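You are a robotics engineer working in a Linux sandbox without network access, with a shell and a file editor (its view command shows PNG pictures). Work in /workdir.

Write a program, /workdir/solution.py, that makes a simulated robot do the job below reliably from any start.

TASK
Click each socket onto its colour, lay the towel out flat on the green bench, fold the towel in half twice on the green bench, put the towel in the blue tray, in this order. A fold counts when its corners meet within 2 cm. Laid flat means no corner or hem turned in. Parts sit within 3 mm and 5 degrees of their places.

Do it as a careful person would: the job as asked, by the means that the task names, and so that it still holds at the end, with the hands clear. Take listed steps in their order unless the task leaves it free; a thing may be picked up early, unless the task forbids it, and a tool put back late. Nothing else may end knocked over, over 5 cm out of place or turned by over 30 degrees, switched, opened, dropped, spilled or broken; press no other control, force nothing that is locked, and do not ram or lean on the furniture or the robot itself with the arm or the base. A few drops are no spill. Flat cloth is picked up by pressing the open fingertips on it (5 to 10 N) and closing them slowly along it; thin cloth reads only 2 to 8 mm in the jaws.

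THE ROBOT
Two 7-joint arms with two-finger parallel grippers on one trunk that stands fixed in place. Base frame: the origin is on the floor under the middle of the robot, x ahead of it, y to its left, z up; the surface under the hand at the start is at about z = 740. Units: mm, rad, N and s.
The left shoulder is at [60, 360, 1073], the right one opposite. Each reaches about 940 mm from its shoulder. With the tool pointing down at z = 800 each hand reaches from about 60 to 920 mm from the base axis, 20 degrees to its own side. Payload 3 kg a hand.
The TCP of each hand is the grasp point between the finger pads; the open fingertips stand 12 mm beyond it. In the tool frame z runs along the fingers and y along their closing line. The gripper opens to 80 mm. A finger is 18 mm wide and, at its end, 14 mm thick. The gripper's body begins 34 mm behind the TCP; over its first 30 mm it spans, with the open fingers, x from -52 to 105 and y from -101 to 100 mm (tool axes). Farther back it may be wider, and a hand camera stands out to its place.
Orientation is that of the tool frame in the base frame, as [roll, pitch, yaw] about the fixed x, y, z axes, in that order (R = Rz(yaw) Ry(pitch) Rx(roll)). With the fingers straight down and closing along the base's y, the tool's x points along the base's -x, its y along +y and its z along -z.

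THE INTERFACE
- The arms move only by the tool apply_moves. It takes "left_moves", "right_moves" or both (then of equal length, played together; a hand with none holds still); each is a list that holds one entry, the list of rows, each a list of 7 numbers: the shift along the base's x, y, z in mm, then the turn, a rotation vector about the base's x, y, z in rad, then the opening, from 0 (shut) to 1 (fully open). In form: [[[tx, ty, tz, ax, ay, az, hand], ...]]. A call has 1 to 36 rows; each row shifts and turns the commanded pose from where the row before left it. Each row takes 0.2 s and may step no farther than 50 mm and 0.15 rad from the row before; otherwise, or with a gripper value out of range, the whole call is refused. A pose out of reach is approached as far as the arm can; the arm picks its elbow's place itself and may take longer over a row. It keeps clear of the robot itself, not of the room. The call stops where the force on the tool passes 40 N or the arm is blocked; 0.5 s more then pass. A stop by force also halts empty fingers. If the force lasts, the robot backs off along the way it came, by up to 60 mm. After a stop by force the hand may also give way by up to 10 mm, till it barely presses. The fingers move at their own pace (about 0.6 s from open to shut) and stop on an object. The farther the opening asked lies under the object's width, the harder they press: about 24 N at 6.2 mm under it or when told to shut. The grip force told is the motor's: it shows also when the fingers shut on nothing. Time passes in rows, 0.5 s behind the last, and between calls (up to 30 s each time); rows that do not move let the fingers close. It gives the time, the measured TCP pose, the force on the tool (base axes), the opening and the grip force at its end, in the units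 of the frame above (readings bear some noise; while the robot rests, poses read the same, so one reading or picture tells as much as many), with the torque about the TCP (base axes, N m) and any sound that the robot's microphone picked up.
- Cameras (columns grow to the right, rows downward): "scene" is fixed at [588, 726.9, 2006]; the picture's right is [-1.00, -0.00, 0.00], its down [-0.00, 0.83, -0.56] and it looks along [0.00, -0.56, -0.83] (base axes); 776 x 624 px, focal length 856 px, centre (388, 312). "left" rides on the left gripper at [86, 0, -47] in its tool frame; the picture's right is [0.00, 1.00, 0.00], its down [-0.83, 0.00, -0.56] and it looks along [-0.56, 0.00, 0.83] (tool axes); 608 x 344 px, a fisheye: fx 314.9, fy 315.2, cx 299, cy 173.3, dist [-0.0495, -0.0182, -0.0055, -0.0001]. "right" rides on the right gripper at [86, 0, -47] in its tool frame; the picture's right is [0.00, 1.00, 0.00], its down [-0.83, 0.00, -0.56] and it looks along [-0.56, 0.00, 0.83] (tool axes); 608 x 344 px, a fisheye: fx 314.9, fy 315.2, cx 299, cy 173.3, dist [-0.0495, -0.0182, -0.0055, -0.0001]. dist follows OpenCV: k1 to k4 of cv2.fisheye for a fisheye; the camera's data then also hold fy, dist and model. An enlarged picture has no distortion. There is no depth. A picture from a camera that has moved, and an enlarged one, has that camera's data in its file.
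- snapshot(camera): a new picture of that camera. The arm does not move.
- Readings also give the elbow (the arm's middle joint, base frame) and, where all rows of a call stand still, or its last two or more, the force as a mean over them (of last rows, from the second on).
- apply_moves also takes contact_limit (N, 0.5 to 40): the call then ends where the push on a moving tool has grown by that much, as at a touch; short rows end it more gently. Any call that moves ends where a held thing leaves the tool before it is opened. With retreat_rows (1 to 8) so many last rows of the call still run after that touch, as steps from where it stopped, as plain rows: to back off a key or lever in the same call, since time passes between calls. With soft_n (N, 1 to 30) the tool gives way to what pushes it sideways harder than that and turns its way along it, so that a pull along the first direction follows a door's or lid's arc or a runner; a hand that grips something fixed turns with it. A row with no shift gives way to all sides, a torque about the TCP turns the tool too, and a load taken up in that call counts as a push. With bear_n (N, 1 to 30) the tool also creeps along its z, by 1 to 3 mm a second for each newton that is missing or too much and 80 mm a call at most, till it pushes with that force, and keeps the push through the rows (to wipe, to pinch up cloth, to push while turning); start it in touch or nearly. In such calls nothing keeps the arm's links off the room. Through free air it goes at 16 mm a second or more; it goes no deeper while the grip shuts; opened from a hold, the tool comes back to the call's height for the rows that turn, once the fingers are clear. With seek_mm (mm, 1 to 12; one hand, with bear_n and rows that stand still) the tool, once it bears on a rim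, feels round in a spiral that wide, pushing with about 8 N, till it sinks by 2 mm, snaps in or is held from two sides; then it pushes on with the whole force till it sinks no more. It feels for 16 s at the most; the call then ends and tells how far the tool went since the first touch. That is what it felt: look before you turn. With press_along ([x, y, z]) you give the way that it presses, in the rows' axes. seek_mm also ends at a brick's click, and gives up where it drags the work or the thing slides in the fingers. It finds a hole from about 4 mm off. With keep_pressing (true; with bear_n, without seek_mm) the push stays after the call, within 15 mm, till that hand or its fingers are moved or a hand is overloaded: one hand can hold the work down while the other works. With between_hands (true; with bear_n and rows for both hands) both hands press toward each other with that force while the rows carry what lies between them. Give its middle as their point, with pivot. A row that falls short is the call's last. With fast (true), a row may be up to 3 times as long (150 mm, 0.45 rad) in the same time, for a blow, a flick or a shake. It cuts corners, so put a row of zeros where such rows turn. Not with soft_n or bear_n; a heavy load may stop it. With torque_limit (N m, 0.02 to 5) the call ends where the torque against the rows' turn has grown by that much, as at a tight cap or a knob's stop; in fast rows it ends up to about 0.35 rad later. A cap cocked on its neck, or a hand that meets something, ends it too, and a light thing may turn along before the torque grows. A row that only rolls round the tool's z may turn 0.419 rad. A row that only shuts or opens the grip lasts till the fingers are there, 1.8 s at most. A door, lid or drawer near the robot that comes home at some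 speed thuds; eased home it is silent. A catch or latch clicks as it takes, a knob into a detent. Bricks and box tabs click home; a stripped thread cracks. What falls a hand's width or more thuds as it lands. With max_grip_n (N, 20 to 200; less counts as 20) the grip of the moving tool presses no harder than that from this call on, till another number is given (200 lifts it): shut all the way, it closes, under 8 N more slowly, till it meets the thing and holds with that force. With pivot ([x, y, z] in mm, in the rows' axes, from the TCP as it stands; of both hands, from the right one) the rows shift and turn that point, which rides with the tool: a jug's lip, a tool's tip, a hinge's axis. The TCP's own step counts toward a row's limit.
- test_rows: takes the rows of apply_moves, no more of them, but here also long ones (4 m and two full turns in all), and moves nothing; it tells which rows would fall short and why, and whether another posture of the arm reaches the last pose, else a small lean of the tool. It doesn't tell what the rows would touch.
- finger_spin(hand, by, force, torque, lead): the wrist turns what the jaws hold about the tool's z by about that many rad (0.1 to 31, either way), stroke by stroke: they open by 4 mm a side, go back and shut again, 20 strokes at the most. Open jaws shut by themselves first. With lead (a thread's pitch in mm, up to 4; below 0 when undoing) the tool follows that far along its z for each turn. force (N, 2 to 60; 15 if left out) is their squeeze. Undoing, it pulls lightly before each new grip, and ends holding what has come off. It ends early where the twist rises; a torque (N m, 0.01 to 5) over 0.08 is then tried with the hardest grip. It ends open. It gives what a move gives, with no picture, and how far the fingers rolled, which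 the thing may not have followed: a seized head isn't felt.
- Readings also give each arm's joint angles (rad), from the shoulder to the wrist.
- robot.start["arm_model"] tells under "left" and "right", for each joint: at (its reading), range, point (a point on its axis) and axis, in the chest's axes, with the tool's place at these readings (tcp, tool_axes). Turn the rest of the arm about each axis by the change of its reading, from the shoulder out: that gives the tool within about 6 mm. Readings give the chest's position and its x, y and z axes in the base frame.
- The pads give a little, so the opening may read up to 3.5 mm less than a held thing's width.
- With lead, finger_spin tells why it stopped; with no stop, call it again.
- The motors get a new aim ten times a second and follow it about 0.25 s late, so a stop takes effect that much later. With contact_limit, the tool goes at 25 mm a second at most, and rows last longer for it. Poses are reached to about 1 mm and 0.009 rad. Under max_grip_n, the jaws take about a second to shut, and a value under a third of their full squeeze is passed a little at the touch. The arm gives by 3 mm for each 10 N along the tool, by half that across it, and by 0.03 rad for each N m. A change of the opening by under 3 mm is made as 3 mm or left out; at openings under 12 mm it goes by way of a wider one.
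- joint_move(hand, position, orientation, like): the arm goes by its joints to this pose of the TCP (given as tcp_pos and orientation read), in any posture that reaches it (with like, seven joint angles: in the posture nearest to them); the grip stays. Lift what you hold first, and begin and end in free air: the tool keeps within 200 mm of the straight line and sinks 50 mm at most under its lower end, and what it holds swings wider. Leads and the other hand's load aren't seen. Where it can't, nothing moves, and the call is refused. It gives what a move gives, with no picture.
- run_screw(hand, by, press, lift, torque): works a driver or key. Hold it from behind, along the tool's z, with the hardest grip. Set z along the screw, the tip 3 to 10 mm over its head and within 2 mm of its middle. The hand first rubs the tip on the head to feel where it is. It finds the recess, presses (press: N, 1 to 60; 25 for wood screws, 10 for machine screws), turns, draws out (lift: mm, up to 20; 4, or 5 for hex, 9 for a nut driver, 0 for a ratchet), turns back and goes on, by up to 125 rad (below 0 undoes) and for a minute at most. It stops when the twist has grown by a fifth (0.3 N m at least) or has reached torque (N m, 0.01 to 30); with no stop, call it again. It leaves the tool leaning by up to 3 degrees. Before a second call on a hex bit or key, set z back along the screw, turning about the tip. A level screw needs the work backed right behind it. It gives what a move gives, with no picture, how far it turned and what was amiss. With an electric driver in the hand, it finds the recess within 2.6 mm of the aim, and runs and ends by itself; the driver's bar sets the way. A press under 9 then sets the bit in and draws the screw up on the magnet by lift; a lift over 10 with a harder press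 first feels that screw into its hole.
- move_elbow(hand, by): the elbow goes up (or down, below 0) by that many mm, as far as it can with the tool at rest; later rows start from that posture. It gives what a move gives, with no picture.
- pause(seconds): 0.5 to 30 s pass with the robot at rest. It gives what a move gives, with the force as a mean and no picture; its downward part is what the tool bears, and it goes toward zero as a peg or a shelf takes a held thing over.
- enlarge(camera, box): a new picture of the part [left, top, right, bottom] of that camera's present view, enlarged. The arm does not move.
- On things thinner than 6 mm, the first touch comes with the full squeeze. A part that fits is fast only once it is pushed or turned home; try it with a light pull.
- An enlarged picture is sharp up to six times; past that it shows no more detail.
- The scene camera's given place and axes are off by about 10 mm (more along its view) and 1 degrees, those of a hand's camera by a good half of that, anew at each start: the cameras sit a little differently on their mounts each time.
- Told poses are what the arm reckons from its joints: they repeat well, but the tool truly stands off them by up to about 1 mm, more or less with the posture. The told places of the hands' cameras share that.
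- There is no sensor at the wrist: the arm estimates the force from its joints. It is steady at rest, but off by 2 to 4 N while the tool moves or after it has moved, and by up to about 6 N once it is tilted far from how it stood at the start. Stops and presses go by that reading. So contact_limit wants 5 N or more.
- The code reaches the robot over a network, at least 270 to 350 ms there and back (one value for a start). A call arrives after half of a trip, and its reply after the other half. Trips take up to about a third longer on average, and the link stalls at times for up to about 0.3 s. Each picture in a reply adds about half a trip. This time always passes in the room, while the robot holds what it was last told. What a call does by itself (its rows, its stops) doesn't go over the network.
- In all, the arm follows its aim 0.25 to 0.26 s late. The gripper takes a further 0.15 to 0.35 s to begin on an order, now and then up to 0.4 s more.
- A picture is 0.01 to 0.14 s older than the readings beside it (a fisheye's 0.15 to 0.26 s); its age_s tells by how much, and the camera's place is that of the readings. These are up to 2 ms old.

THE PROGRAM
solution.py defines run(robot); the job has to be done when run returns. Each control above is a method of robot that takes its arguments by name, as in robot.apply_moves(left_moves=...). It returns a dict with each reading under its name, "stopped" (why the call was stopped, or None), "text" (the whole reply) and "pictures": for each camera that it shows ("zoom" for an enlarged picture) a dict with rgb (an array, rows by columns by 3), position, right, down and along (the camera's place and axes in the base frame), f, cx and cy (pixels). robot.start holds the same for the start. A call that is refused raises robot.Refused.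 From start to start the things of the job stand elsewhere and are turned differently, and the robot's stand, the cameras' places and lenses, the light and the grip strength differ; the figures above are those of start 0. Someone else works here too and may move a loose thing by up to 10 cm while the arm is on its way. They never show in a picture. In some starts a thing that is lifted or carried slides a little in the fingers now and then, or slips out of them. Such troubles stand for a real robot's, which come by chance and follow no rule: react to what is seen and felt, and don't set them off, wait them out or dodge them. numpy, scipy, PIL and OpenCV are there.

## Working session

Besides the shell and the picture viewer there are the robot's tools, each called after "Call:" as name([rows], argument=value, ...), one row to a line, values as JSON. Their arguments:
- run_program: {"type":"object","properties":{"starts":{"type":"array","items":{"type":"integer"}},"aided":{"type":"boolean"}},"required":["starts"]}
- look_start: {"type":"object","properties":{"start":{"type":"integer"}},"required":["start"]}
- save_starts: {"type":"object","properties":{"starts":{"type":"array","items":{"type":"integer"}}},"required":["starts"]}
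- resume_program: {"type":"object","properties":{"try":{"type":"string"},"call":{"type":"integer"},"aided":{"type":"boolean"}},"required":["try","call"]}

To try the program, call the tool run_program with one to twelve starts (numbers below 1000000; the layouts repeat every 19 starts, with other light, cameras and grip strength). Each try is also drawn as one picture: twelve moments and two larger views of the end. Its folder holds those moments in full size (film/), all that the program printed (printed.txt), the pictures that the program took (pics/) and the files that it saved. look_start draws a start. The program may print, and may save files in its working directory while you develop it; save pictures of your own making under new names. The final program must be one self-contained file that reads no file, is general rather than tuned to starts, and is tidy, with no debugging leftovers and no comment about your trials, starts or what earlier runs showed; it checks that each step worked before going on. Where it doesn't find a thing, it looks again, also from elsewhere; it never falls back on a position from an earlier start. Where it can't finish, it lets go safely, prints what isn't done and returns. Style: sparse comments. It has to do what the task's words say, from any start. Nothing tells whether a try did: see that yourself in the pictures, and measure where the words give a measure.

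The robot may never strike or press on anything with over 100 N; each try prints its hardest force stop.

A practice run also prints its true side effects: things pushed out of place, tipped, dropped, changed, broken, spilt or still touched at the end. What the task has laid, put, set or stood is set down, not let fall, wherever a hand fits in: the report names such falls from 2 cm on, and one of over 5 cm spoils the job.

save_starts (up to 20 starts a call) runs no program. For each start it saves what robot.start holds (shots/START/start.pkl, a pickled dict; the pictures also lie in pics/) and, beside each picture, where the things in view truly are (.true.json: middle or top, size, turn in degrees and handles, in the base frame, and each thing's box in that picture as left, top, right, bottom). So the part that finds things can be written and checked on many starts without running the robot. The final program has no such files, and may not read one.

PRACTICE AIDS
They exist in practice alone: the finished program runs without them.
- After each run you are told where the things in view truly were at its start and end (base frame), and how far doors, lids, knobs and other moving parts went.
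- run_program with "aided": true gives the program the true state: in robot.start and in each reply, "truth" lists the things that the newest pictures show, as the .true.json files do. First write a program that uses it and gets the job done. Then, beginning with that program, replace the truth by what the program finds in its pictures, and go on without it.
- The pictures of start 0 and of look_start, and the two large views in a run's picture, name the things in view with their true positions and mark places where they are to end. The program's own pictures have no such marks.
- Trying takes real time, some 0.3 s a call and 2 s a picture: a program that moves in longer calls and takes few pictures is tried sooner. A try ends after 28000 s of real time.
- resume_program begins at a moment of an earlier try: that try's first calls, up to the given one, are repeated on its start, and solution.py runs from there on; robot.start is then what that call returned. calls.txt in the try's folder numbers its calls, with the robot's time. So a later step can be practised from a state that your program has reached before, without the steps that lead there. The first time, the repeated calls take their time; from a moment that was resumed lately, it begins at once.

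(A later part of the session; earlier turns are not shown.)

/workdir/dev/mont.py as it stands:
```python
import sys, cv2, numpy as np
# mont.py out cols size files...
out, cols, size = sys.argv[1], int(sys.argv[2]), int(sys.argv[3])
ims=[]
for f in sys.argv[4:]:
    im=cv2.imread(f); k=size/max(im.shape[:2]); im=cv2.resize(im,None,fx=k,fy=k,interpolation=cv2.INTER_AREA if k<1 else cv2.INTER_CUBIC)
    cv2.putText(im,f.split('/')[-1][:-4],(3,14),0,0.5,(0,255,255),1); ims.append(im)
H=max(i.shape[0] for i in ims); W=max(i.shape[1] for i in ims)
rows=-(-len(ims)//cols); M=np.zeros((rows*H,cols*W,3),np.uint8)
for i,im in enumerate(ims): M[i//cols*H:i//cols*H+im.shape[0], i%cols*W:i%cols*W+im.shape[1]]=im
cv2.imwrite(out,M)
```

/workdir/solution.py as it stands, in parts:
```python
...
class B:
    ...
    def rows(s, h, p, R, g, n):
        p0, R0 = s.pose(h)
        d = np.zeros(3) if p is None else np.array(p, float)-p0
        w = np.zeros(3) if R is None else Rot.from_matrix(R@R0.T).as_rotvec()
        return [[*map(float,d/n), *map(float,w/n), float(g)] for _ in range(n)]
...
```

View /workdir/dev/v.png

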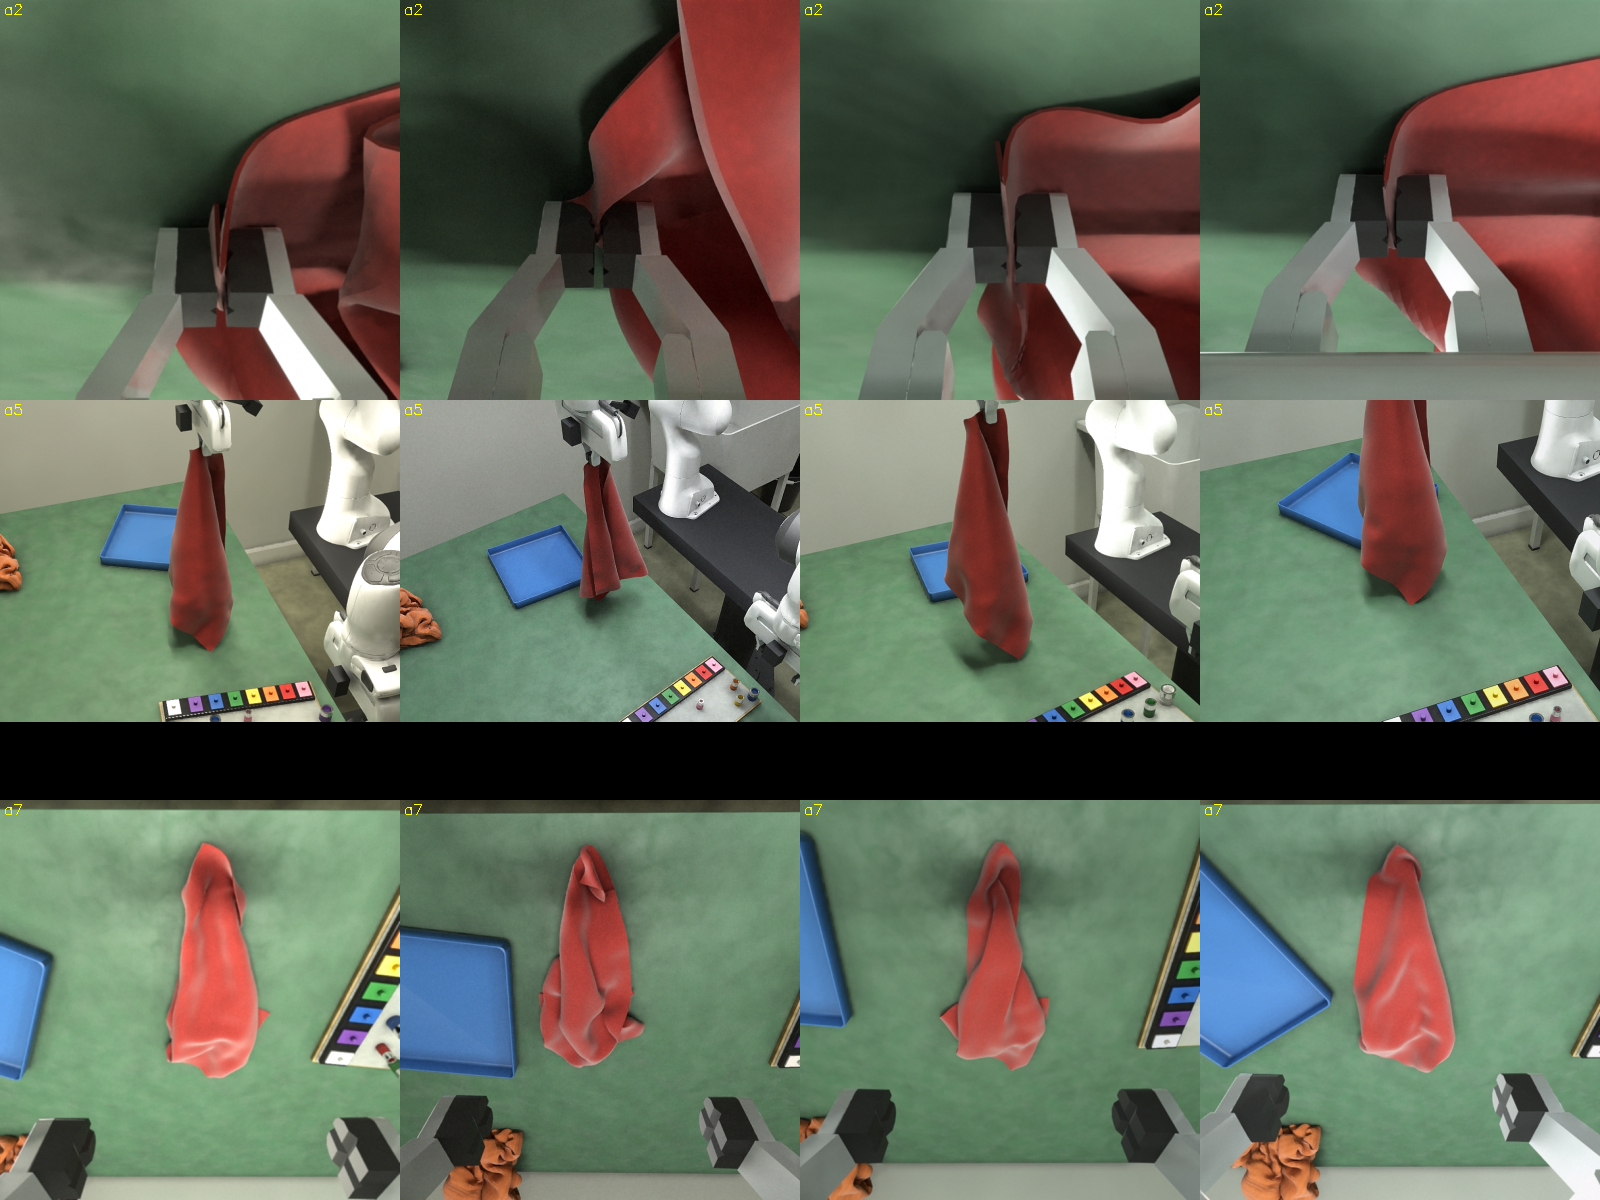

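```bash
cd /workdir; python3 -c "import torch" ; python3 -c "import matplotlib; print('mpl')"; python3 -c "import numba"; which gcc g++ cc; pip list 2>/dev/null | head -40; cat > dev/layouts.py <<'EOF'
import json, glob, numpy as np, cv2
def things(s):
    d={}; socks={}
    for c in ('scene','left','right'):
        for x in json.load(open(f'/workdir/shots/{s}/pics/000_{c}.true.json'))['things']:
            if x['name']=='banded socket': socks[tuple(x['centre'])]=x
            else: d[x['name']]=x
    d['socks']=list(socks.values()); return d
def rect(c,size,yaw):
    a=np.radians(yaw); R=np.array([[np.cos(a),-np.sin(a)],[np.sin(a),np.cos(a)]])
    return np.array(c[:2])+(np.array([[1,1],[1,-1],[-1,-1],[-1,1]])*np.array(size[:2])/2)@R.T
if __name__=='__main__':
    ims=[]
    for s in range(19):
        d=things(s); im=np.full((300,400,3),255,np.uint8)
        f=lambda P:np.int32(np.c_[(700-np.atleast_2d(P)[:,1])/3.8,(1200-np.atleast_2d(P)[:,0])/3.5*3.5/3.8])
        b=d['green bench']; cv2.fillPoly(im,[f(rect(b['top'],b['size'],b['yaw']))],(170,220,170))
        for n,c in (('socket board',(160,160,160)),('socket rail',(0,0,0)),('blue tray',(255,100,0))):
            if n in d: cv2.fillPoly(im,[f(rect(d[n]['centre'],d[n]['size'],d[n]['yaw']))],c)
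        for y in (360,-360):
            for r in (790,860): cv2.circle(im,tuple(map(int,f([60,y])[0])),int(r/3.8),(0,0,200),1)
        t=d['towel']['centre']; cv2.polylines(im,[f(rect(t,[350,350],0))],True,(0,0,255))
        cv2.putText(im,str(s),(5,20),0,.7,(0,0,0),2); ims.append(im)
    ims.append(im*0)
    cv2.imwrite('dev/v.png',np.vstack([np.hstack(ims[i:i+4]) for i in range(0,20,4)]))
EOF
python3 dev/layouts.py
```

```text
Traceback (most recent call last):
  File "<string>", line 1, in <module>
    import torch
ModuleNotFoundError: No module named 'torch'
Traceback (most recent call last):
  File "<string>", line 1, in <module>
    import matplotlib; print('mpl')
    ^^^^^^^^^^^^^^^^^
ModuleNotFoundError: No module named 'matplotlib'
Traceback (most recent call last):
  File "<string>", line 1, in <module>
    import numba
ModuleNotFoundError: No module named 'numba'
which: no gcc in (/usr/local/sbin:/usr/local/bin:/usr/sbin:/usr/bin:/sbin:/bin)
which: no g++ in (/usr/local/sbin:/usr/local/bin:/usr/sbin:/usr/bin:/sbin:/bin)
which: no cc in (/usr/local/sbin:/usr/local/bin:/usr/sbin:/usr/bin:/sbin:/bin)
```

View /workdir/dev/v.png

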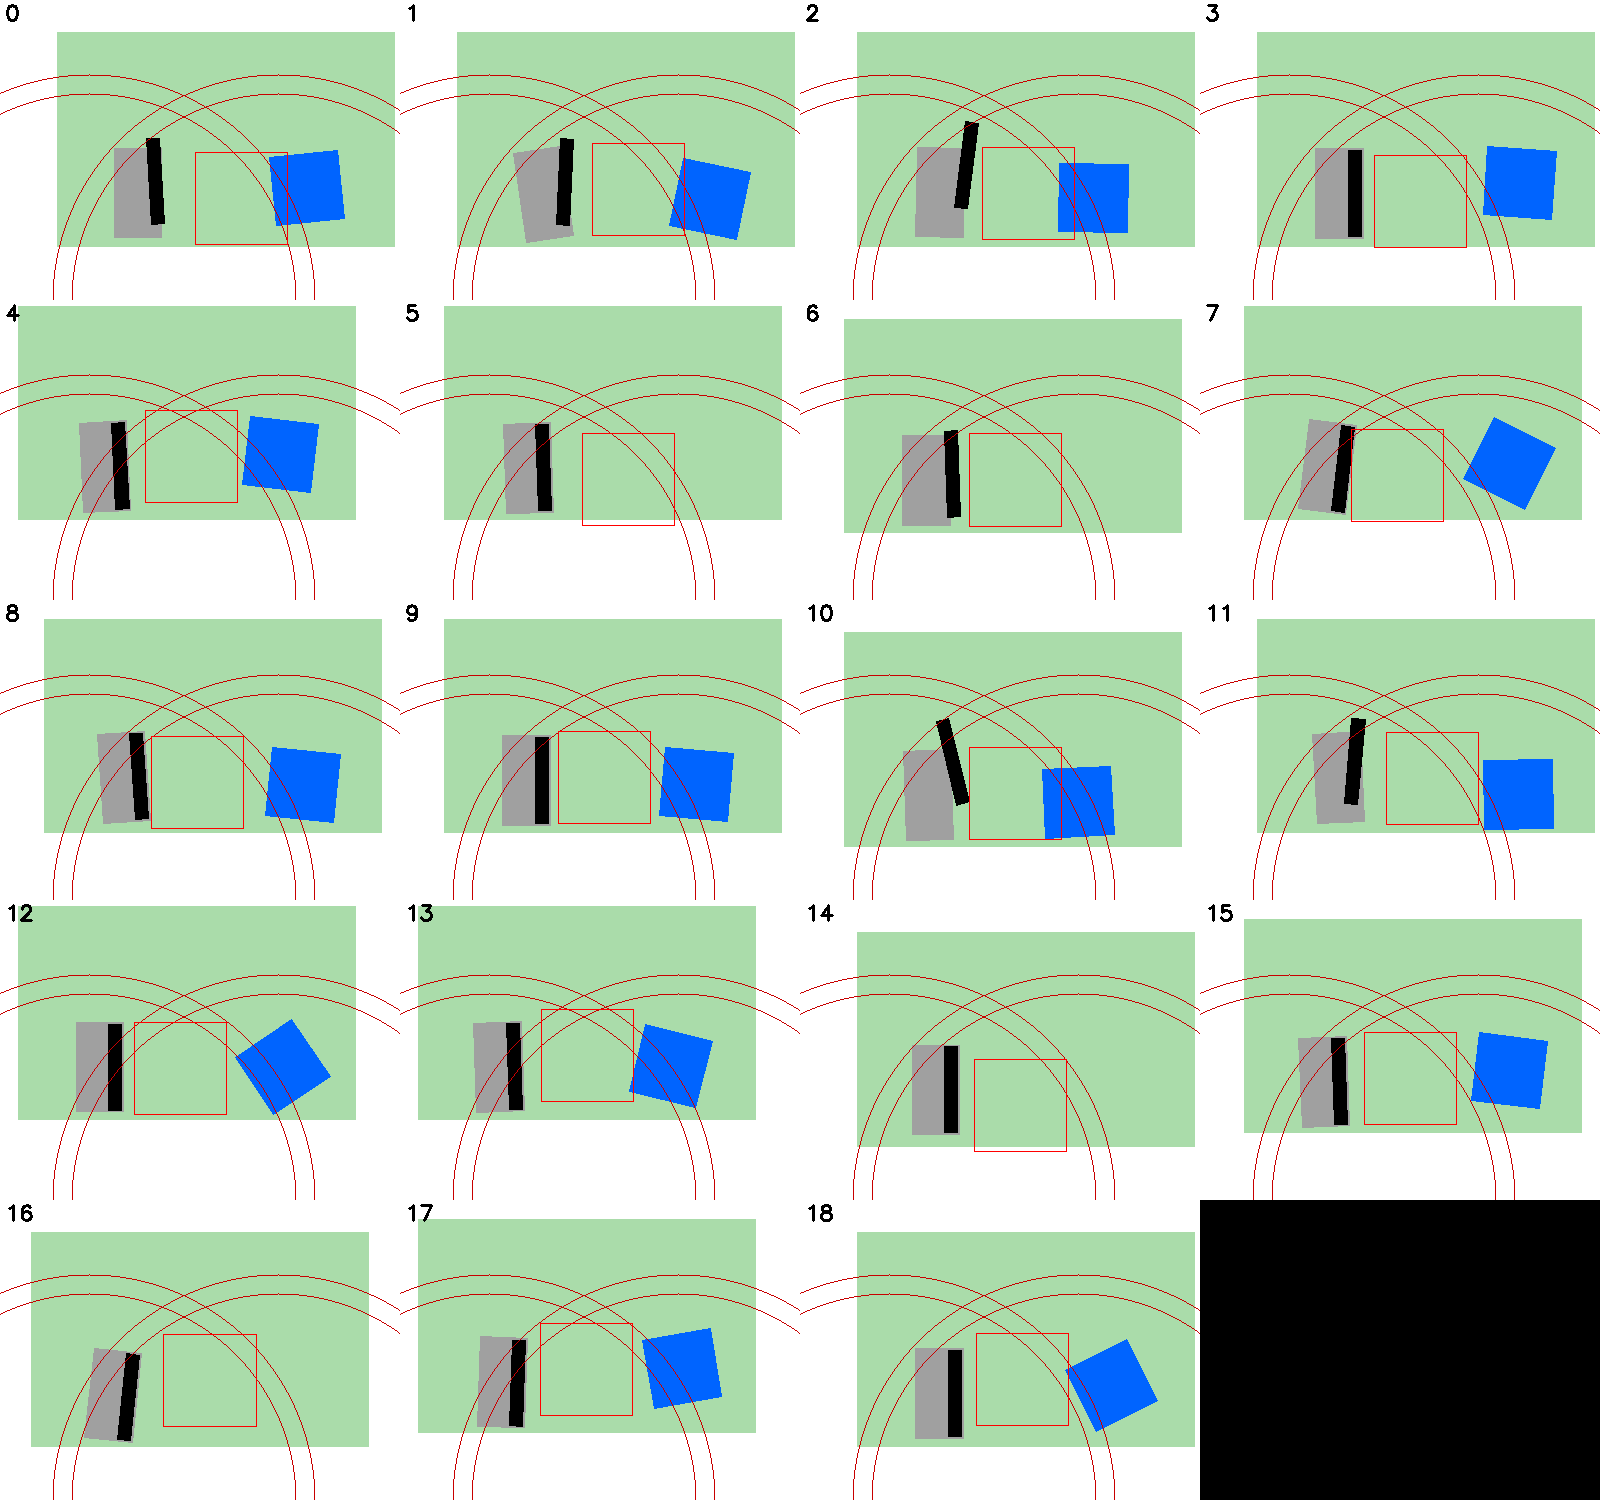

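```bash
cd /workdir; cat > dev/x_core.py <<'EOF'
import time, pickle
import numpy as np, cv2
from scipy.spatial.transform import Rotation as Rot
DOWN = np.diag([-1., 1., -1.])
HANDS=('left','right')
def rot(v): return Rot.from_rotvec(v).as_matrix()
def rz(a): return rot([0,0,a])
def tool(yaw=0., pitch=0.):
    return rz(yaw)@rot([0,pitch,0])@DOWN
LOG=open('log.txt','w')
def log(*a):
    print(*[np.round(x,1).tolist() if isinstance(x,np.ndarray) else x for x in a],file=LOG,flush=True)
class B:
    def __init__(s, robot):
        s.r = robot; s.last = robot.start; s.open = {h: min(1,robot.start[h+'_gripper_width']/80) for h in HANDS}; s.n=0; s.calls=0
        s.truth=robot.start.get('truth')
    def pose(s, h):
        return np.array(s.last[h+'_tcp_pos'], float), Rot.from_euler('xyz', s.last[h+'_orientation']).as_matrix()
    def send(s, rows, **kw):
        n=len(next(iter(rows.values())))
        for i in range(0,n,36):
            s.last = l = s.r.apply_moves(**{h+'_moves':[[[float(x) for x in r] for r in v[i:i+36]]] for h,v in rows.items()}, **kw); s.calls+=1
            log('  #%d t=%.1f n=%d'%(s.calls,l['clock'],n), kw or '', *[(h[0],l[h+'_tcp_pos'],l[h+'_wrist_force'],l[h+'_gripper_width'],l[h+'_grip_force']) for h in rows], (l['stopped'] or '')[:90], l.get('sound',''))
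            if l['stopped']: break
        for h in rows: s.open[h]=rows[h][-1][6]
        return l
    def go(s, step=40, **kw):
        t = {h: kw.pop(h) for h in HANDS if h in kw}
        t = {h: (v if isinstance(v,list) else [v]) for h,v in t.items()}
        cur={h:s.pose(h) for h in t}; rows={h:[] for h in t}; g=dict(s.open)
        for i in range(len(next(iter(t.values())))):
            d={}
            for h in t:
                w=t[h][i]; p=cur[h][0] if w[0] is None else np.array(w[0],float); R=cur[h][1] if len(w)<2 or w[1] is None else w[1]
                if len(w)>2: g[h]=w[2]
                d[h]=(p-cur[h][0], Rot.from_matrix(R@cur[h][1].T).as_rotvec()); cur[h]=(p,R)
            n=int(max(1,*[np.ceil(max(np.linalg.norm(a)/step,np.linalg.norm(b)/0.14)) for a,b in d.values()]))
            for h in t: rows[h]+=[[*d[h][0]/n,*d[h][1]/n,g[h]]]*n
        return s.send(rows,**kw)
    def grip(s, hs, seq, **kw):
        return s.send({h:[[0]*6+[x] for x in seq] for h in hs}, **kw)
    def wait(s,t):
        s.last=s.r.pause(seconds=t); s.calls+=1
    def towel(s):
        t=[t for t in s.truth if t['name']=='towel']
        return t[0] if t else None
    def save(s, pic, name):
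        s.n+=1; name='p%02d_%s'%(s.n,name)
        cv2.imwrite(name+'.png', pic['rgb'][:,:,::-1]); pickle.dump((pic,s.truth), open(name+'.pkl','wb'))
        t=s.towel() if s.truth else None
        log(name, t and (t['own_corners'],t['lies_open'],t['top_z']))
    def zoom(s, cam, box, name):
        W,H=(776,624) if cam=='scene' else (608,344)
        r = s.r.enlarge(camera=cam, box=[int(b) for b in np.clip(box,0,[W,H,W,H])]); s.calls+=1; s.truth=r.get('truth'); s.save(r['pictures']['zoom'], name)
        return r['pictures']['zoom']
    def cam(s,h):
        if h=='scene': return s.r.start['pictures']['scene']
        p0=s.r.start['pictures'][h]; st=s.r.start
        R0=Rot.from_euler('xyz', st[h+'_orientation']).as_matrix(); t0=np.array(st[h+'_tcp_pos'])
        p,R=s.pose(h); c=dict(p0); M=R@R0.T
        c['position']=p+M@(p0['position']-t0)
        for k in ('right','down','along'): c[k]=M@p0[k]
        return c
    def look(s,h,P,r,name):
        c=s.cam(h); u,v=project(c,P)[0]; w=r*c['f']/np.linalg.norm(np.array(P)-c['position'])
        return s.zoom(h,[u-w,v-w,u+w,v+w],name)
def project(pic, P):
    P = np.atleast_2d(P) - pic['position']
    x, y, z = P@pic['right'], P@pic['down'], P@pic['along']
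    if pic.get('model') == 'fisheye':
        r = np.hypot(x, y)+1e-9; th = np.arctan2(r, z); k = pic['dist']
        d = th*(1+k[0]*th**2+k[1]*th**4+k[2]*th**6+k[3]*th**8)
        return np.c_[pic['cx']+pic['f']*d*x/r, pic['cy']+pic['fy']*d*y/r]
    return np.c_[pic['cx']+pic['f']*x/z, pic['cy']+pic['f']*y/z]
def ortho(pic,c,r,z=741,res=1.):
    a=np.arange(-r,r,res); X,Y=np.meshgrid(c[0]+a,c[1]+a,indexing='ij')
    uv=project(pic,np.c_[X.ravel(),Y.ravel(),np.full(X.size,z)]).astype(np.float32).reshape(*X.shape,2)
    return cv2.remap(pic['rgb'],uv[...,0],uv[...,1],cv2.INTER_LINEAR)
def unit(v): v=np.array(v,float); return v/np.linalg.norm(v)
def P3(xy,z): return np.array([xy[0],xy[1],z],float)
def pinch(b, t, w=0.6, force=6):
    b.go(**{h:[(P3(p,810),tool(y),w),(P3(p,766),)] for h,(p,y) in t.items()})
    b.grip(list(t),[w,w], bear_n=force)
    b.grip(list(t),list(np.arange(w,0,-0.1))+[0,0,0], bear_n=force)
    if min(b.last[h+'_grip_force'] for h in t)<12: b.grip(list(t),[0]*4)
EOF
cat dev/x_core.py > solution.py; cat >> solution.py <<'EOF'
def run(robot):
    b = B(robot)
    c=np.array(b.towel()['centre']); X=520; Y=c[1]
    b.go(left=([450,350,1000], DOWN))
    k=np.array(b.towel()['own_corners'][3]); g=k[:2]+unit((c-k)[:2])*30
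    pinch(b,{'right':(g,0)})
    b.go(right=[(P3(g,850),),([X,Y+60,1290],)])
    b.wait(1.5)
    b.look('scene',[X,Y,1000],350,'hang')
    low=np.array(b.towel()['own_corners'][1]); H=1290-(low[2]-740)
    b.go(right=[([X,Y+90,H+5],),([X,Y-150,H-190],)],step=20)
    b.go(left=([X-40,Y+110,900],DOWN))
    b.look('left',[X,Y+30,740],130,'tip')
    k=np.array(b.towel()['own_corners'][1])
    g=k[:2]+[35,-65]
    pinch(b,{'left':(g,0)})
    b.look('left',b.pose('left')[0],60,'held')
    b.go(left=[(P3(g,850),),([X,Y+190,1130],)],right=[(None,),([X,Y-190,1130],)],step=30)
    b.wait(1.5)
    b.look('scene',[X,Y,1000],350,'tri')
    b.go(left=([X+120,Y+190,1060],),right=([X+120,Y-190,1060],),step=30)
    b.go(left=([X-100,Y+190,880],),right=([X-100,Y-190,880],),step=20)
    b.look('scene',[X,Y,800],300,'trilay')
    b.look('left',[X+80,Y,740],200,'trilay')
    K=np.array(b.towel()['own_corners']); i=0 if K[0][0]>K[2][0] else 2
    b.grip(['left'],[0.6,0.6,0.6])
    b.go(left=([X-50,Y+130,950],DOWN))
    b.look('left',[X+80,Y,740],200,'rel')
    k=np.array(b.towel()['own_corners'][i]); g=k[:2]+[-25,0]
    b.go(right=([X-100,Y-230,900],))
    pinch(b,{'left':(g,-1.57)})
    b.look('left',b.pose('left')[0],60,'held')
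    b.go(left=[(P3(g,850),),([X,Y+150,1150],)],right=[(None,),([X,Y-150,1150],)],step=30)
    b.wait(1.5)
    b.look('scene',[X,Y,1000],350,'two')
    b.go(left=([X+200,Y+155,1110],),right=([X+200,Y-155,1110],),step=30)
    b.go(left=([X-160,Y+155,765],),right=([X-160,Y-155,765],),step=20)
    b.look('scene',[X,Y,800],300,'lay')
    b.grip(HANDS,[0.6,0.6,0.6])
    b.go(left=([X-160,Y+155,900],),right=([X-160,Y-155,900],))
    b.go(left=([X-100,Y+350,1100],DOWN),right=([X-80,Y,1150],tool(0,0.25),1))
    b.look('right',[X,Y,740],280,'flat')
EOF
```

```text
(no output)
```

Call:
run_program(starts=[8,9,15], aided=true)

```text
start 8: the program ran to its end; ended at 80 s after 39 calls; force stops 0; side effects: none; picture: runs/005_start8/film.png
truly, at the start (base frame, mm): socket rail middle [530.0, 171.0, 763.0], turned -86.0 degrees; banded socket middle [654.0, 311.0, 768.0], turned -67.0 degrees; banded socket middle [584.0, 243.0, 768.0], turned -169.0 degrees; banded socket middle [455.0, 341.0, 749.0], turned 173.0 degrees; banded socket middle [523.0, 311.0, 768.0], turned 80.0 degrees; banded socket middle [414.0, 241.0, 768.0], turned -178.0 degrees; banded socket middle [468.0, 245.0, 768.0], turned -106.0 degrees; banded socket middle [537.0, 247.0, 768.0], turned -105.0 degrees; banded socket middle [363.0, 229.0, 768.0], turned 33.0 degrees; towel middle [508.0, -52.0, 761.0], its own corners [[525.0, -86.0, 741.0], [611.0, -30.0, 751.0], [531.0, 43.0, 741.0], [410.0, -160.0, 741.0]], 25% lying open; green bench top [720.0, -110.0, 740.0], turned -90.0 degrees; towel tray top [496.0, -450.0, 744.0], turned -96.0 degrees; socket board middle [526.0, 229.0, 746.0], turned -86.0 degrees; blue tray middle [496.0, -450.0, 755.0], turned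 -96.0 degrees
truly, at the end (base frame, mm): socket rail middle [530.0, 171.0, 763.0], turned -86.0 degrees; banded socket middle [654.0, 311.0, 768.0], turned -67.0 degrees; banded socket middle [584.0, 243.0, 768.0], turned -169.0 degrees; banded socket middle [455.0, 341.0, 749.0], turned 173.0 degrees; banded socket middle [523.0, 311.0, 768.0], turned 80.0 degrees; banded socket middle [414.0, 241.0, 768.0], turned -178.0 degrees; banded socket middle [468.0, 245.0, 768.0], turned -106.0 degrees; banded socket middle [537.0, 247.0, 768.0], turned -105.0 degrees; banded socket middle [363.0, 229.0, 768.0], turned 33.0 degrees; towel middle [551.0, 57.0, 752.0], its own corners [[597.0, 43.0, 741.0], [659.0, 109.0, 750.0], [357.0, 109.0, 744.0], [615.0, 119.0, 741.0]], 28% lying open; green bench top [720.0, -110.0, 740.0], turned -90.0 degrees; towel tray top [496.0, -450.0, 744.0], turned -96.0 degrees; socket board middle [526.0, 229.0, 746.0], turned -86.0 degrees

start 9: the program ran to its end; ended at 87 s after 40 calls; force stops 0; side effects: none; picture: runs/005_start9/film.png
truly, at the start (base frame, mm): socket rail middle [515.0, 162.0, 763.0], turned -90.0 degrees; banded socket middle [601.0, 255.0, 768.0], turned -66.0 degrees; banded socket middle [554.0, 277.0, 768.0], turned -36.0 degrees; banded socket middle [400.0, 320.0, 756.0], turned -65.0 degrees; banded socket middle [564.0, 229.0, 768.0], turned 78.0 degrees; banded socket middle [351.0, 224.0, 768.0], turned -71.0 degrees; banded socket middle [345.0, 343.0, 752.0], turned 11.0 degrees; banded socket middle [349.0, 269.0, 768.0], turned -40.0 degrees; banded socket middle [439.0, 229.0, 768.0], turned 147.0 degrees; towel middle [526.0, -78.0, 761.0], its own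 corners [[551.0, -105.0, 741.0], [603.0, -2.0, 745.0], [491.0, -9.0, 741.0], [490.0, -202.0, 741.0]], 22% lying open; green bench top [720.0, -110.0, 740.0], turned -90.0 degrees; towel tray top [498.0, -428.0, 744.0], turned -95.0 degrees; socket board middle [515.0, 220.0, 746.0], turned -90.0 degrees; blue tray middle [498.0, -428.0, 755.0], turned -95.0 degrees
truly, at the end (base frame, mm): socket rail middle [515.0, 162.0, 763.0], turned -90.0 degrees; banded socket middle [601.0, 255.0, 768.0], turned -66.0 degrees; banded socket middle [554.0, 277.0, 768.0], turned -36.0 degrees; banded socket middle [400.0, 320.0, 756.0], turned -65.0 degrees; banded socket middle [564.0, 229.0, 768.0], turned 78.0 degrees; banded socket middle [351.0, 224.0, 768.0], turned -71.0 degrees; banded socket middle [345.0, 343.0, 752.0], turned 11.0 degrees; banded socket middle [349.0, 269.0, 768.0], turned -40.0 degrees; banded socket middle [439.0, 229.0, 768.0], turned 147.0 degrees; towel middle [428.0, 73.0, 761.0], its own corners [[455.0, -35.0, 741.0], [590.0, 46.0, 742.0], [510.0, 94.0, 741.0], [392.0, -20.0, 741.0]], 23% lying open; green bench top [720.0, -110.0, 740.0], turned -90.0 degrees; towel tray top [498.0, -428.0, 744.0], turned -95.0 degrees; socket board middle [515.0, 220.0, 746.0], turned -90.0 degrees

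start 15: the program ran to its end; ended at 90 s after 40 calls; force stops 0; side effects: none; picture: runs/005_start15/film.png
truly, at the start (base frame, mm): socket rail middle [510.0, 170.0, 763.0], turned -88.0 degrees; banded socket middle [435.0, 252.0, 768.0], turned 125.0 degrees; banded socket middle [565.0, 310.0, 768.0], turned -26.0 degrees; banded socket middle [656.0, 300.0, 768.0], turned 79.0 degrees; banded socket middle [500.0, 230.0, 768.0], turned -178.0 degrees; banded socket middle [604.0, 309.0, 768.0], turned 171.0 degrees; banded socket middle [383.0, 235.0, 768.0], turned 156.0 degrees; banded socket middle [571.0, 231.0, 768.0], turned -100.0 degrees; banded socket middle [380.0, 283.0, 768.0], turned 177.0 degrees; towel middle [521.0, -100.0, 762.0], its own corners [[556.0, -117.0, 741.0], [562.0, 12.0, 753.0], [452.0, -23.0, 741.0], [521.0, -249.0, 743.0]], 25% lying open; green bench top [720.0, -110.0, 740.0], turned -90.0 degrees; towel tray top [551.0, -476.0, 744.0], turned -97.0 degrees; socket board middle [508.0, 228.0, 746.0], turned -88.0 degrees; blue tray middle [551.0, -476.0, 755.0], turned -97.0 degrees
truly, at the end (base frame, mm): socket rail middle [510.0, 170.0, 763.0], turned -88.0 degrees; banded socket middle [435.0, 252.0, 768.0], turned 125.0 degrees; banded socket middle [565.0, 310.0, 768.0], turned -26.0 degrees; banded socket middle [656.0, 300.0, 768.0], turned 79.0 degrees; banded socket middle [500.0, 230.0, 768.0], turned -178.0 degrees; banded socket middle [604.0, 309.0, 768.0], turned 171.0 degrees; banded socket middle [383.0, 235.0, 768.0], turned 156.0 degrees; banded socket middle [571.0, 231.0, 768.0], turned -100.0 degrees; banded socket middle [380.0, 283.0, 768.0], turned 177.0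 degrees; towel middle [521.0, -244.0, 751.0], its own corners [[645.0, -302.0, 745.0], [442.0, -196.0, 741.0], [623.0, -290.0, 741.0], [323.0, -268.0, 741.0]], 29% lying open; green bench top [720.0, -110.0, 740.0], turned -90.0 degrees; towel tray top [551.0, -476.0, 744.0], turned -97.0 degrees; socket board middle [508.0, 228.0, 746.0], turned -88.0 degrees
```

```bash
cd /workdir/runs; cut -c1-200 005_start8/log.txt; grep ^p 005_start9/log.txt 005_start15/log.txt | cut -d: -f2; for s in 8 9 15; do ls 005_start$s/p{03,04,06,07,08,09,11}*.png; done > /tmp/l; python3 ../dev/mont.py ../dev/v.png 7 280 $(cat /tmp/l)
```

```text
  #1 t=1.7 n=5  ('l', [450.6, 349.8, 999.9], [-1.1, 0.9, 0.5], 80.0, 0.1)  
  #2 t=4.7 n=11  ('r', [430.1, -138.0, 766.8], [-0.5, -1.4, 0.2], 48.0, 0.0)  
  #3 t=5.9 n=2 {'bear_n': 6} ('r', [430.0, -138.3, 761.9], [-0.4, 1.1, -0.4], 48.0, 0.1)  
  #4 t=9.1 n=9 {'bear_n': 6} ('r', [430.4, -138.2, 754.4], [-1.0, 2.8, 6.3], 0.0, 33.9)  
  #5 t=12.9 n=15  ('r', [519.8, 6.6, 1288.3], [1.4, 0.4, -2.9], 0.0, 33.8)  
p01_hang ([[525.0, -86.0, 741.0], [611.0, -30.0, 751.0], [531.0, 43.0, 741.0], [404.0, -161.0, 741.0]], 0.26, 809.0)
  #8 t=20.1 n=18  ('r', [519.9, -202.0, 1088.8], [0.8, 2.6, 1.0], 0.0, 34.2)  
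  #9 t=22.5 n=8  ('l', [479.8, 57.5, 899.7], [-0.1, -0.2, 0.0], 80.0, 0.0)  
p02_tip ([[525.0, -86.0, 741.0], [611.0, -30.0, 751.0], [531.0, 43.0, 741.0], [404.0, -161.0, 741.0]], 0.26, 809.0)
  #11 t=25.6 n=9  ('l', [645.6, -94.6, 766.2], [-1.2, 0.6, 2.7], 48.0, 0.1)  
  #12 t=26.8 n=2 {'bear_n': 6} ('l', [645.7, -94.8, 764.3], [-1.4, 1.5, 3.1], 48.0, 0.0)  
  #13 t=29.6 n=9 {'bear_n': 6} ('l', [646.0, -94.7, 758.9], [-2.3, 0.6, 1.0], 0.0, 33.7)  
p03_held ([[525.0, -86.0, 741.0], [611.0, -30.0, 751.0], [531.0, 43.0, 741.0], [404.0, -161.0, 741.0]], 0.26, 809.0)
  #15 t=34.3 n=17  ('l', [519.5, 137.9, 1129.0], [-1.0, 0.5, 1.0], 0.0, 33.8) ('r', [520.0, -242.4, 1130.3], [-1.0, 2.7, -3.1], 0.0, 35.0)  
p04_tri ([[525.0, -86.0, 741.0], [611.0, -30.0, 751.0], [531.0, 43.0, 741.0], [404.0, -161.0, 741.0]], 0.26, 809.0)
  #18 t=39.0 n=5  ('l', [640.2, 138.5, 1059.8], [-1.8, 0.7, -0.2], 0.0, 33.7) ('r', [640.0, -240.7, 1060.0], [0.6, -0.1, -1.8], 0.0, 33.8)  
  #19 t=42.8 n=15  ('l', [419.6, 138.1, 880.6], [0.1, 0.0, -1.0], 0.0, 34.0) ('r', [418.9, -243.0, 880.0], [0.0, 0.8, 0.2], 0.0, 34.2)  
p05_trilay ([[525.0, -86.0, 741.0], [611.0, -30.0, 751.0], [531.0, 43.0, 741.0], [404.0, -161.0, 741.0]], 0.26, 809.0)
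p06_trilay ([[525.0, -86.0, 741.0], [611.0, -30.0, 751.0], [531.0, 43.0, 741.0], [404.0, -161.0, 741.0]], 0.26, 809.0)
  #22 t=45.6 n=3  ('l', [419.3, 138.2, 880.4], [-0.1, 0.3, -0.9], 48.1, 0.1)  
  #23 t=47.0 n=3  ('l', [470.2, 77.5, 949.7], [-1.0, -0.8, -0.3], 48.1, 0.0)  
p07_rel ([[525.0, -86.0, 741.0], [611.0, -30.0, 751.0], [531.0, 43.0, 741.0], [404.0, -161.0, 741.0]], 0.26, 809.0)
  #25 t=48.7 n=2  ('r', [420.0, -281.6, 899.7], [2.7, 3.5, -2.1], 0.0, 34.4)  
  #26 t=52.3 n=14  ('l', [506.4, 42.6, 766.7], [-0.6, 0.7, 0.2], 48.1, 0.1)  
  #27 t=53.5 n=2 {'bear_n': 6} ('l', [505.9, 43.1, 761.5], [-0.1, 0.8, 0.6], 48.1, 0.1)  
  #28 t=56.9 n=9 {'bear_n': 6} ('l', [506.8, 43.1, 755.4], [-2.0, 1.7, 6.0], 2.0, 44.1)  
p08_held ([[525.0, -86.0, 741.0], [609.0, -32.0, 754.0], [518.0, 47.0, 740.0], [404.0, -161.0, 741.0]], 0.26, 805.0)
  #30 t=61.2 n=15  ('l', [519.5, 98.0, 1148.3], [-2.1, 1.2, -0.4], 2.0, 44.6) ('r', [520.3, -202.4, 1149.4], [0.6, 1.1, -1.1], 0.0, 33.9)  
p09_two ([[522.0, 27.0, 741.0], [536.0, 107.0, 857.0], [519.0, 96.0, 1118.0], [452.0, 68.0, 864.0]], 0.09, 1171.0)
  #33 t=66.3 n=7  ('l', [721.0, 102.4, 1110.2], [-0.8, 0.2, -1.5], 2.0, 44.0) ('r', [720.9, -207.2, 1110.0], [1.0, 0.7, -0.5], 0.0, 33.6)  
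  #34 t=72.1 n=25  ('l', [360.3, 103.0, 765.5], [-2.3, -0.7, -0.1], 2.0, 44.1) ('r', [360.5, -207.2, 765.7], [2.3, 1.3, -0.4], 0.0, 33.5)  
p10_lay ([[596.0, 43.0, 741.0], [659.0, 109.0, 749.0], [365.0, 104.0, 741.0], [615.0, 119.0, 741.0]], 0.26, 790.0)
  #36 t=74.8 n=3  ('l', [360.1, 103.3, 765.5], [-1.9, -0.7, -0.7], 48.4, 0.1) ('r', [360.7, -207.2, 765.8], [2.3, 1.4, -0.4], 48.1, 0.2)  
  #37 t=76.4 n=4  ('l', [360.6, 102.7, 899.3], [-1.5, 0.1, -0.3], 48.4, 0.0) ('r', [359.1, -207.1, 899.6], [-1.0, 1.0, -2.8], 48.1, 0.2)  
  #38 t=79.6 n=12  ('l', [419.3, 299.1, 1100.4], [-1.1, 2.4, -0.4], 48.4, 0.0) ('r', [440.0, -52.0, 1150.4], [0.5, 1.4, -2.3], 80.0, 0.1)  
p11_flat ([[597.0, 43.0, 741.0], [659.0, 109.0, 750.0], [357.0, 109.0, 744.0], [615.0, 119.0, 741.0]], 0.28, 777.0)
p01_hang ([[551.0, -105.0, 741.0], [603.0, -1.0, 745.0], [491.0, -10.0, 741.0], [485.0, -206.0, 741.0]], 0.22, 817.0)
p02_tip ([[551.0, -105.0, 741.0], [603.0, -1.0, 745.0], [491.0, -10.0, 741.0], [485.0, -206.0, 741.0]], 0.22, 817.0)
p03_held ([[551.0, -105.0, 741.0], [603.0, -1.0, 745.0], [491.0, -10.0, 741.0], [485.0, -206.0, 741.0]], 0.22, 817.0)
p04_tri ([[551.0, -105.0, 741.0], [603.0, -1.0, 745.0], [491.0, -10.0, 741.0], [485.0, -206.0, 741.0]], 0.22, 817.0)
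p05_trilay ([[551.0, -105.0, 741.0], [603.0, -1.0, 745.0], [491.0, -10.0, 741.0], [485.0, -206.0, 741.0]], 0.22, 817.0)
p06_trilay ([[551.0, -105.0, 741.0], [603.0, -1.0, 745.0], [491.0, -10.0, 741.0], [485.0, -206.0, 741.0]], 0.22, 817.0)
p07_rel ([[551.0, -105.0, 741.0], [603.0, -1.0, 745.0], [491.0, -10.0, 741.0], [485.0, -206.0, 741.0]], 0.22, 817.0)
p08_held ([[547.0, -105.0, 741.0], [606.0, -8.0, 744.0], [489.0, -10.0, 741.0], [488.0, -200.0, 742.0]], 0.2, 811.0)
p09_two ([[517.0, -14.0, 991.0], [564.0, 113.0, 890.0], [475.0, 94.0, 946.0], [502.0, -14.0, 1095.0]], 0.12, 1173.0)
p10_lay ([[451.0, -32.0, 741.0], [579.0, 55.0, 742.0], [504.0, 91.0, 741.0], [385.0, -18.0, 744.0]], 0.22, 806.0)
p11_flat ([[455.0, -35.0, 741.0], [590.0, 46.0, 742.0], [510.0, 94.0, 741.0], [392.0, -20.0, 741.0]], 0.23, 808.0)
p01_hang ([[522.0, -62.0, 964.0], [507.0, -20.0, 807.0], [500.0, -14.0, 951.0], [501.0, -56.0, 1238.0]], 0.14, 1280.0)
p02_tip ([[529.0, -221.0, 748.0], [514.0, -1.0, 742.0], [438.0, -138.0, 756.0], [501.0, -265.0, 982.0]], 0.29, 1024.0)
p03_held ([[570.0, -255.0, 741.0], [514.0, -16.0, 741.0], [424.0, -143.0, 748.0], [501.0, -265.0, 982.0]], 0.3, 1024.0)
p04_tri ([[562.0, -38.0, 955.0], [501.0, 107.0, 1015.0], [487.0, -100.0, 862.0], [502.0, -300.0, 1077.0]], 0.29, 1130.0)
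p05_trilay ([[492.0, -60.0, 741.0], [417.0, 114.0, 770.0], [535.0, -93.0, 742.0], [404.0, -303.0, 826.0]], 0.32, 881.0)
p06_trilay ([[492.0, -60.0, 741.0], [412.0, 113.0, 769.0], [535.0, -93.0, 742.0], [404.0, -303.0, 826.0]], 0.32, 881.0)
p07_rel ([[496.0, -80.0, 741.0], [378.0, 105.0, 741.0], [535.0, -99.0, 741.0], [404.0, -314.0, 830.0]], 0.34, 870.0)
p08_held ([[549.0, -110.0, 741.0], [390.0, 57.0, 741.0], [549.0, -151.0, 741.0], [403.0, -351.0, 852.0]], 0.36, 891.0)
p09_two ([[496.0, -314.0, 831.0], [456.0, -100.0, 741.0], [448.0, -267.0, 813.0], [502.0, -269.0, 1100.0]], 0.17, 1141.0)
p10_lay ([[645.0, -301.0, 744.0], [441.0, -198.0, 741.0], [623.0, -289.0, 741.0], [333.0, -281.0, 741.0]], 0.29, 780.0)
p11_flat ([[645.0, -302.0, 745.0], [442.0, -196.0, 741.0], [623.0, -290.0, 741.0], [323.0, -268.0, 741.0]], 0.29, 782.0)
```

View /workdir/dev/v.png

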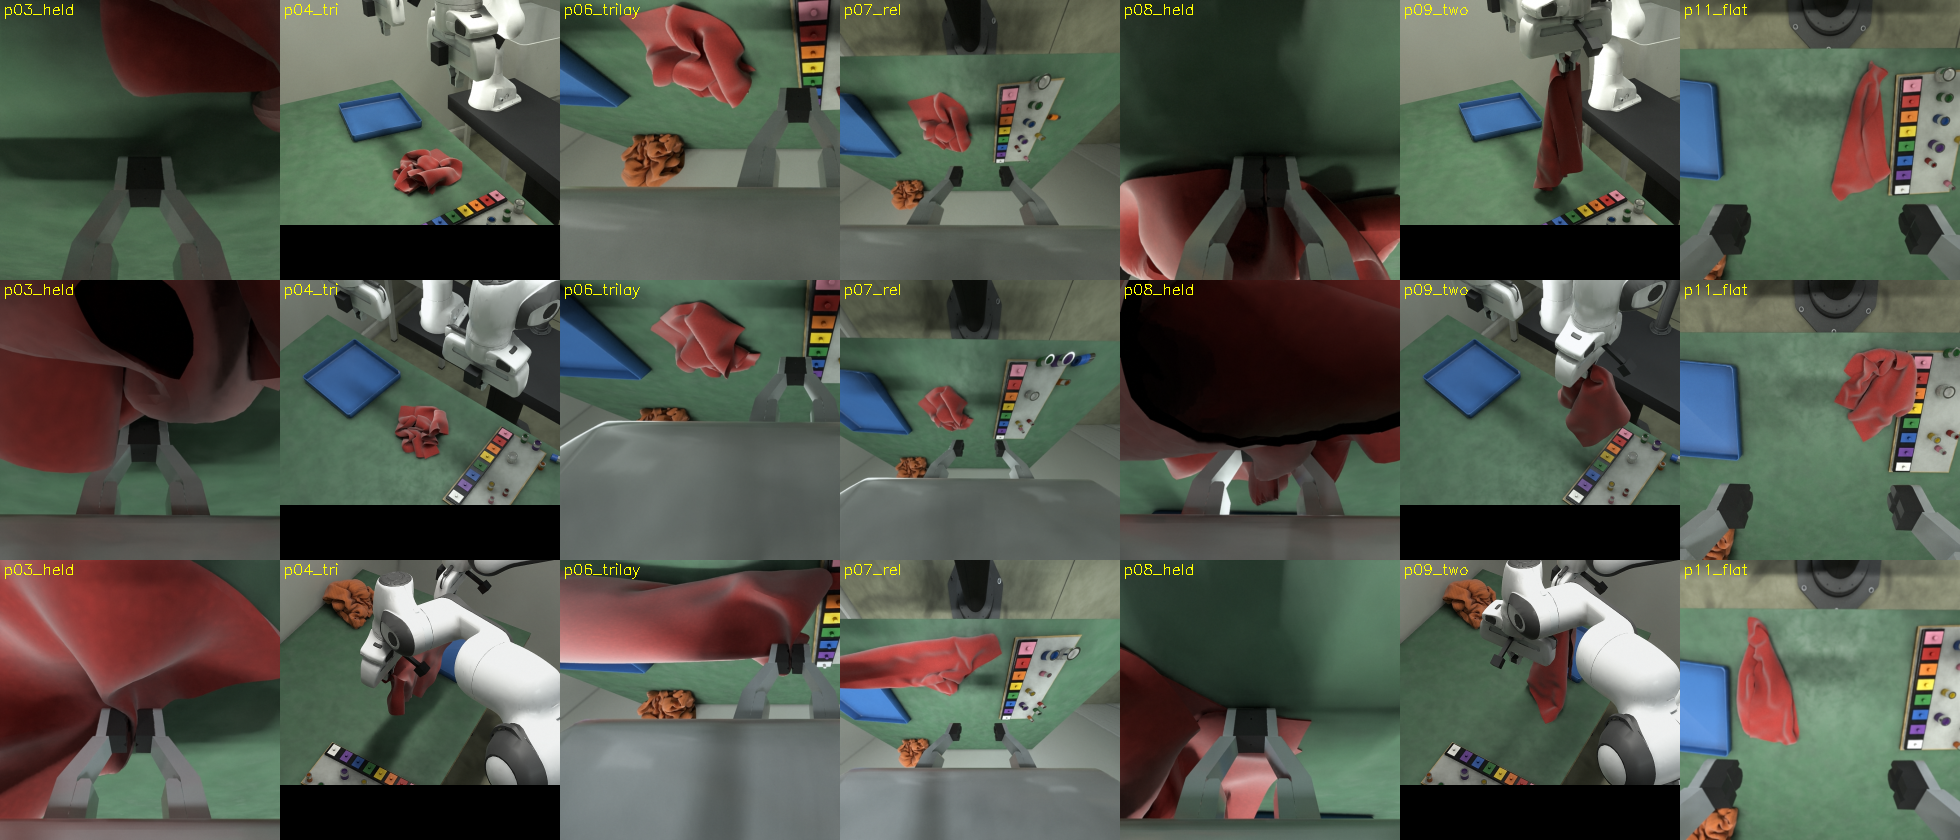

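```bash
cd /workdir; python3 - <<'EOF'
for f in ('dev/x_core.py','solution.py'):
    s=open(f).read()
    s=s.replace("""    b.grip(list(t),[w,w], bear_n=force)
""","""    for h,(p,y) in t.items(): b.go(**{h:(P3(p,748),)},step=5,contact_limit=5)
""")
    open(f,'w').write(s)
EOF
```

```text
(no output)
```

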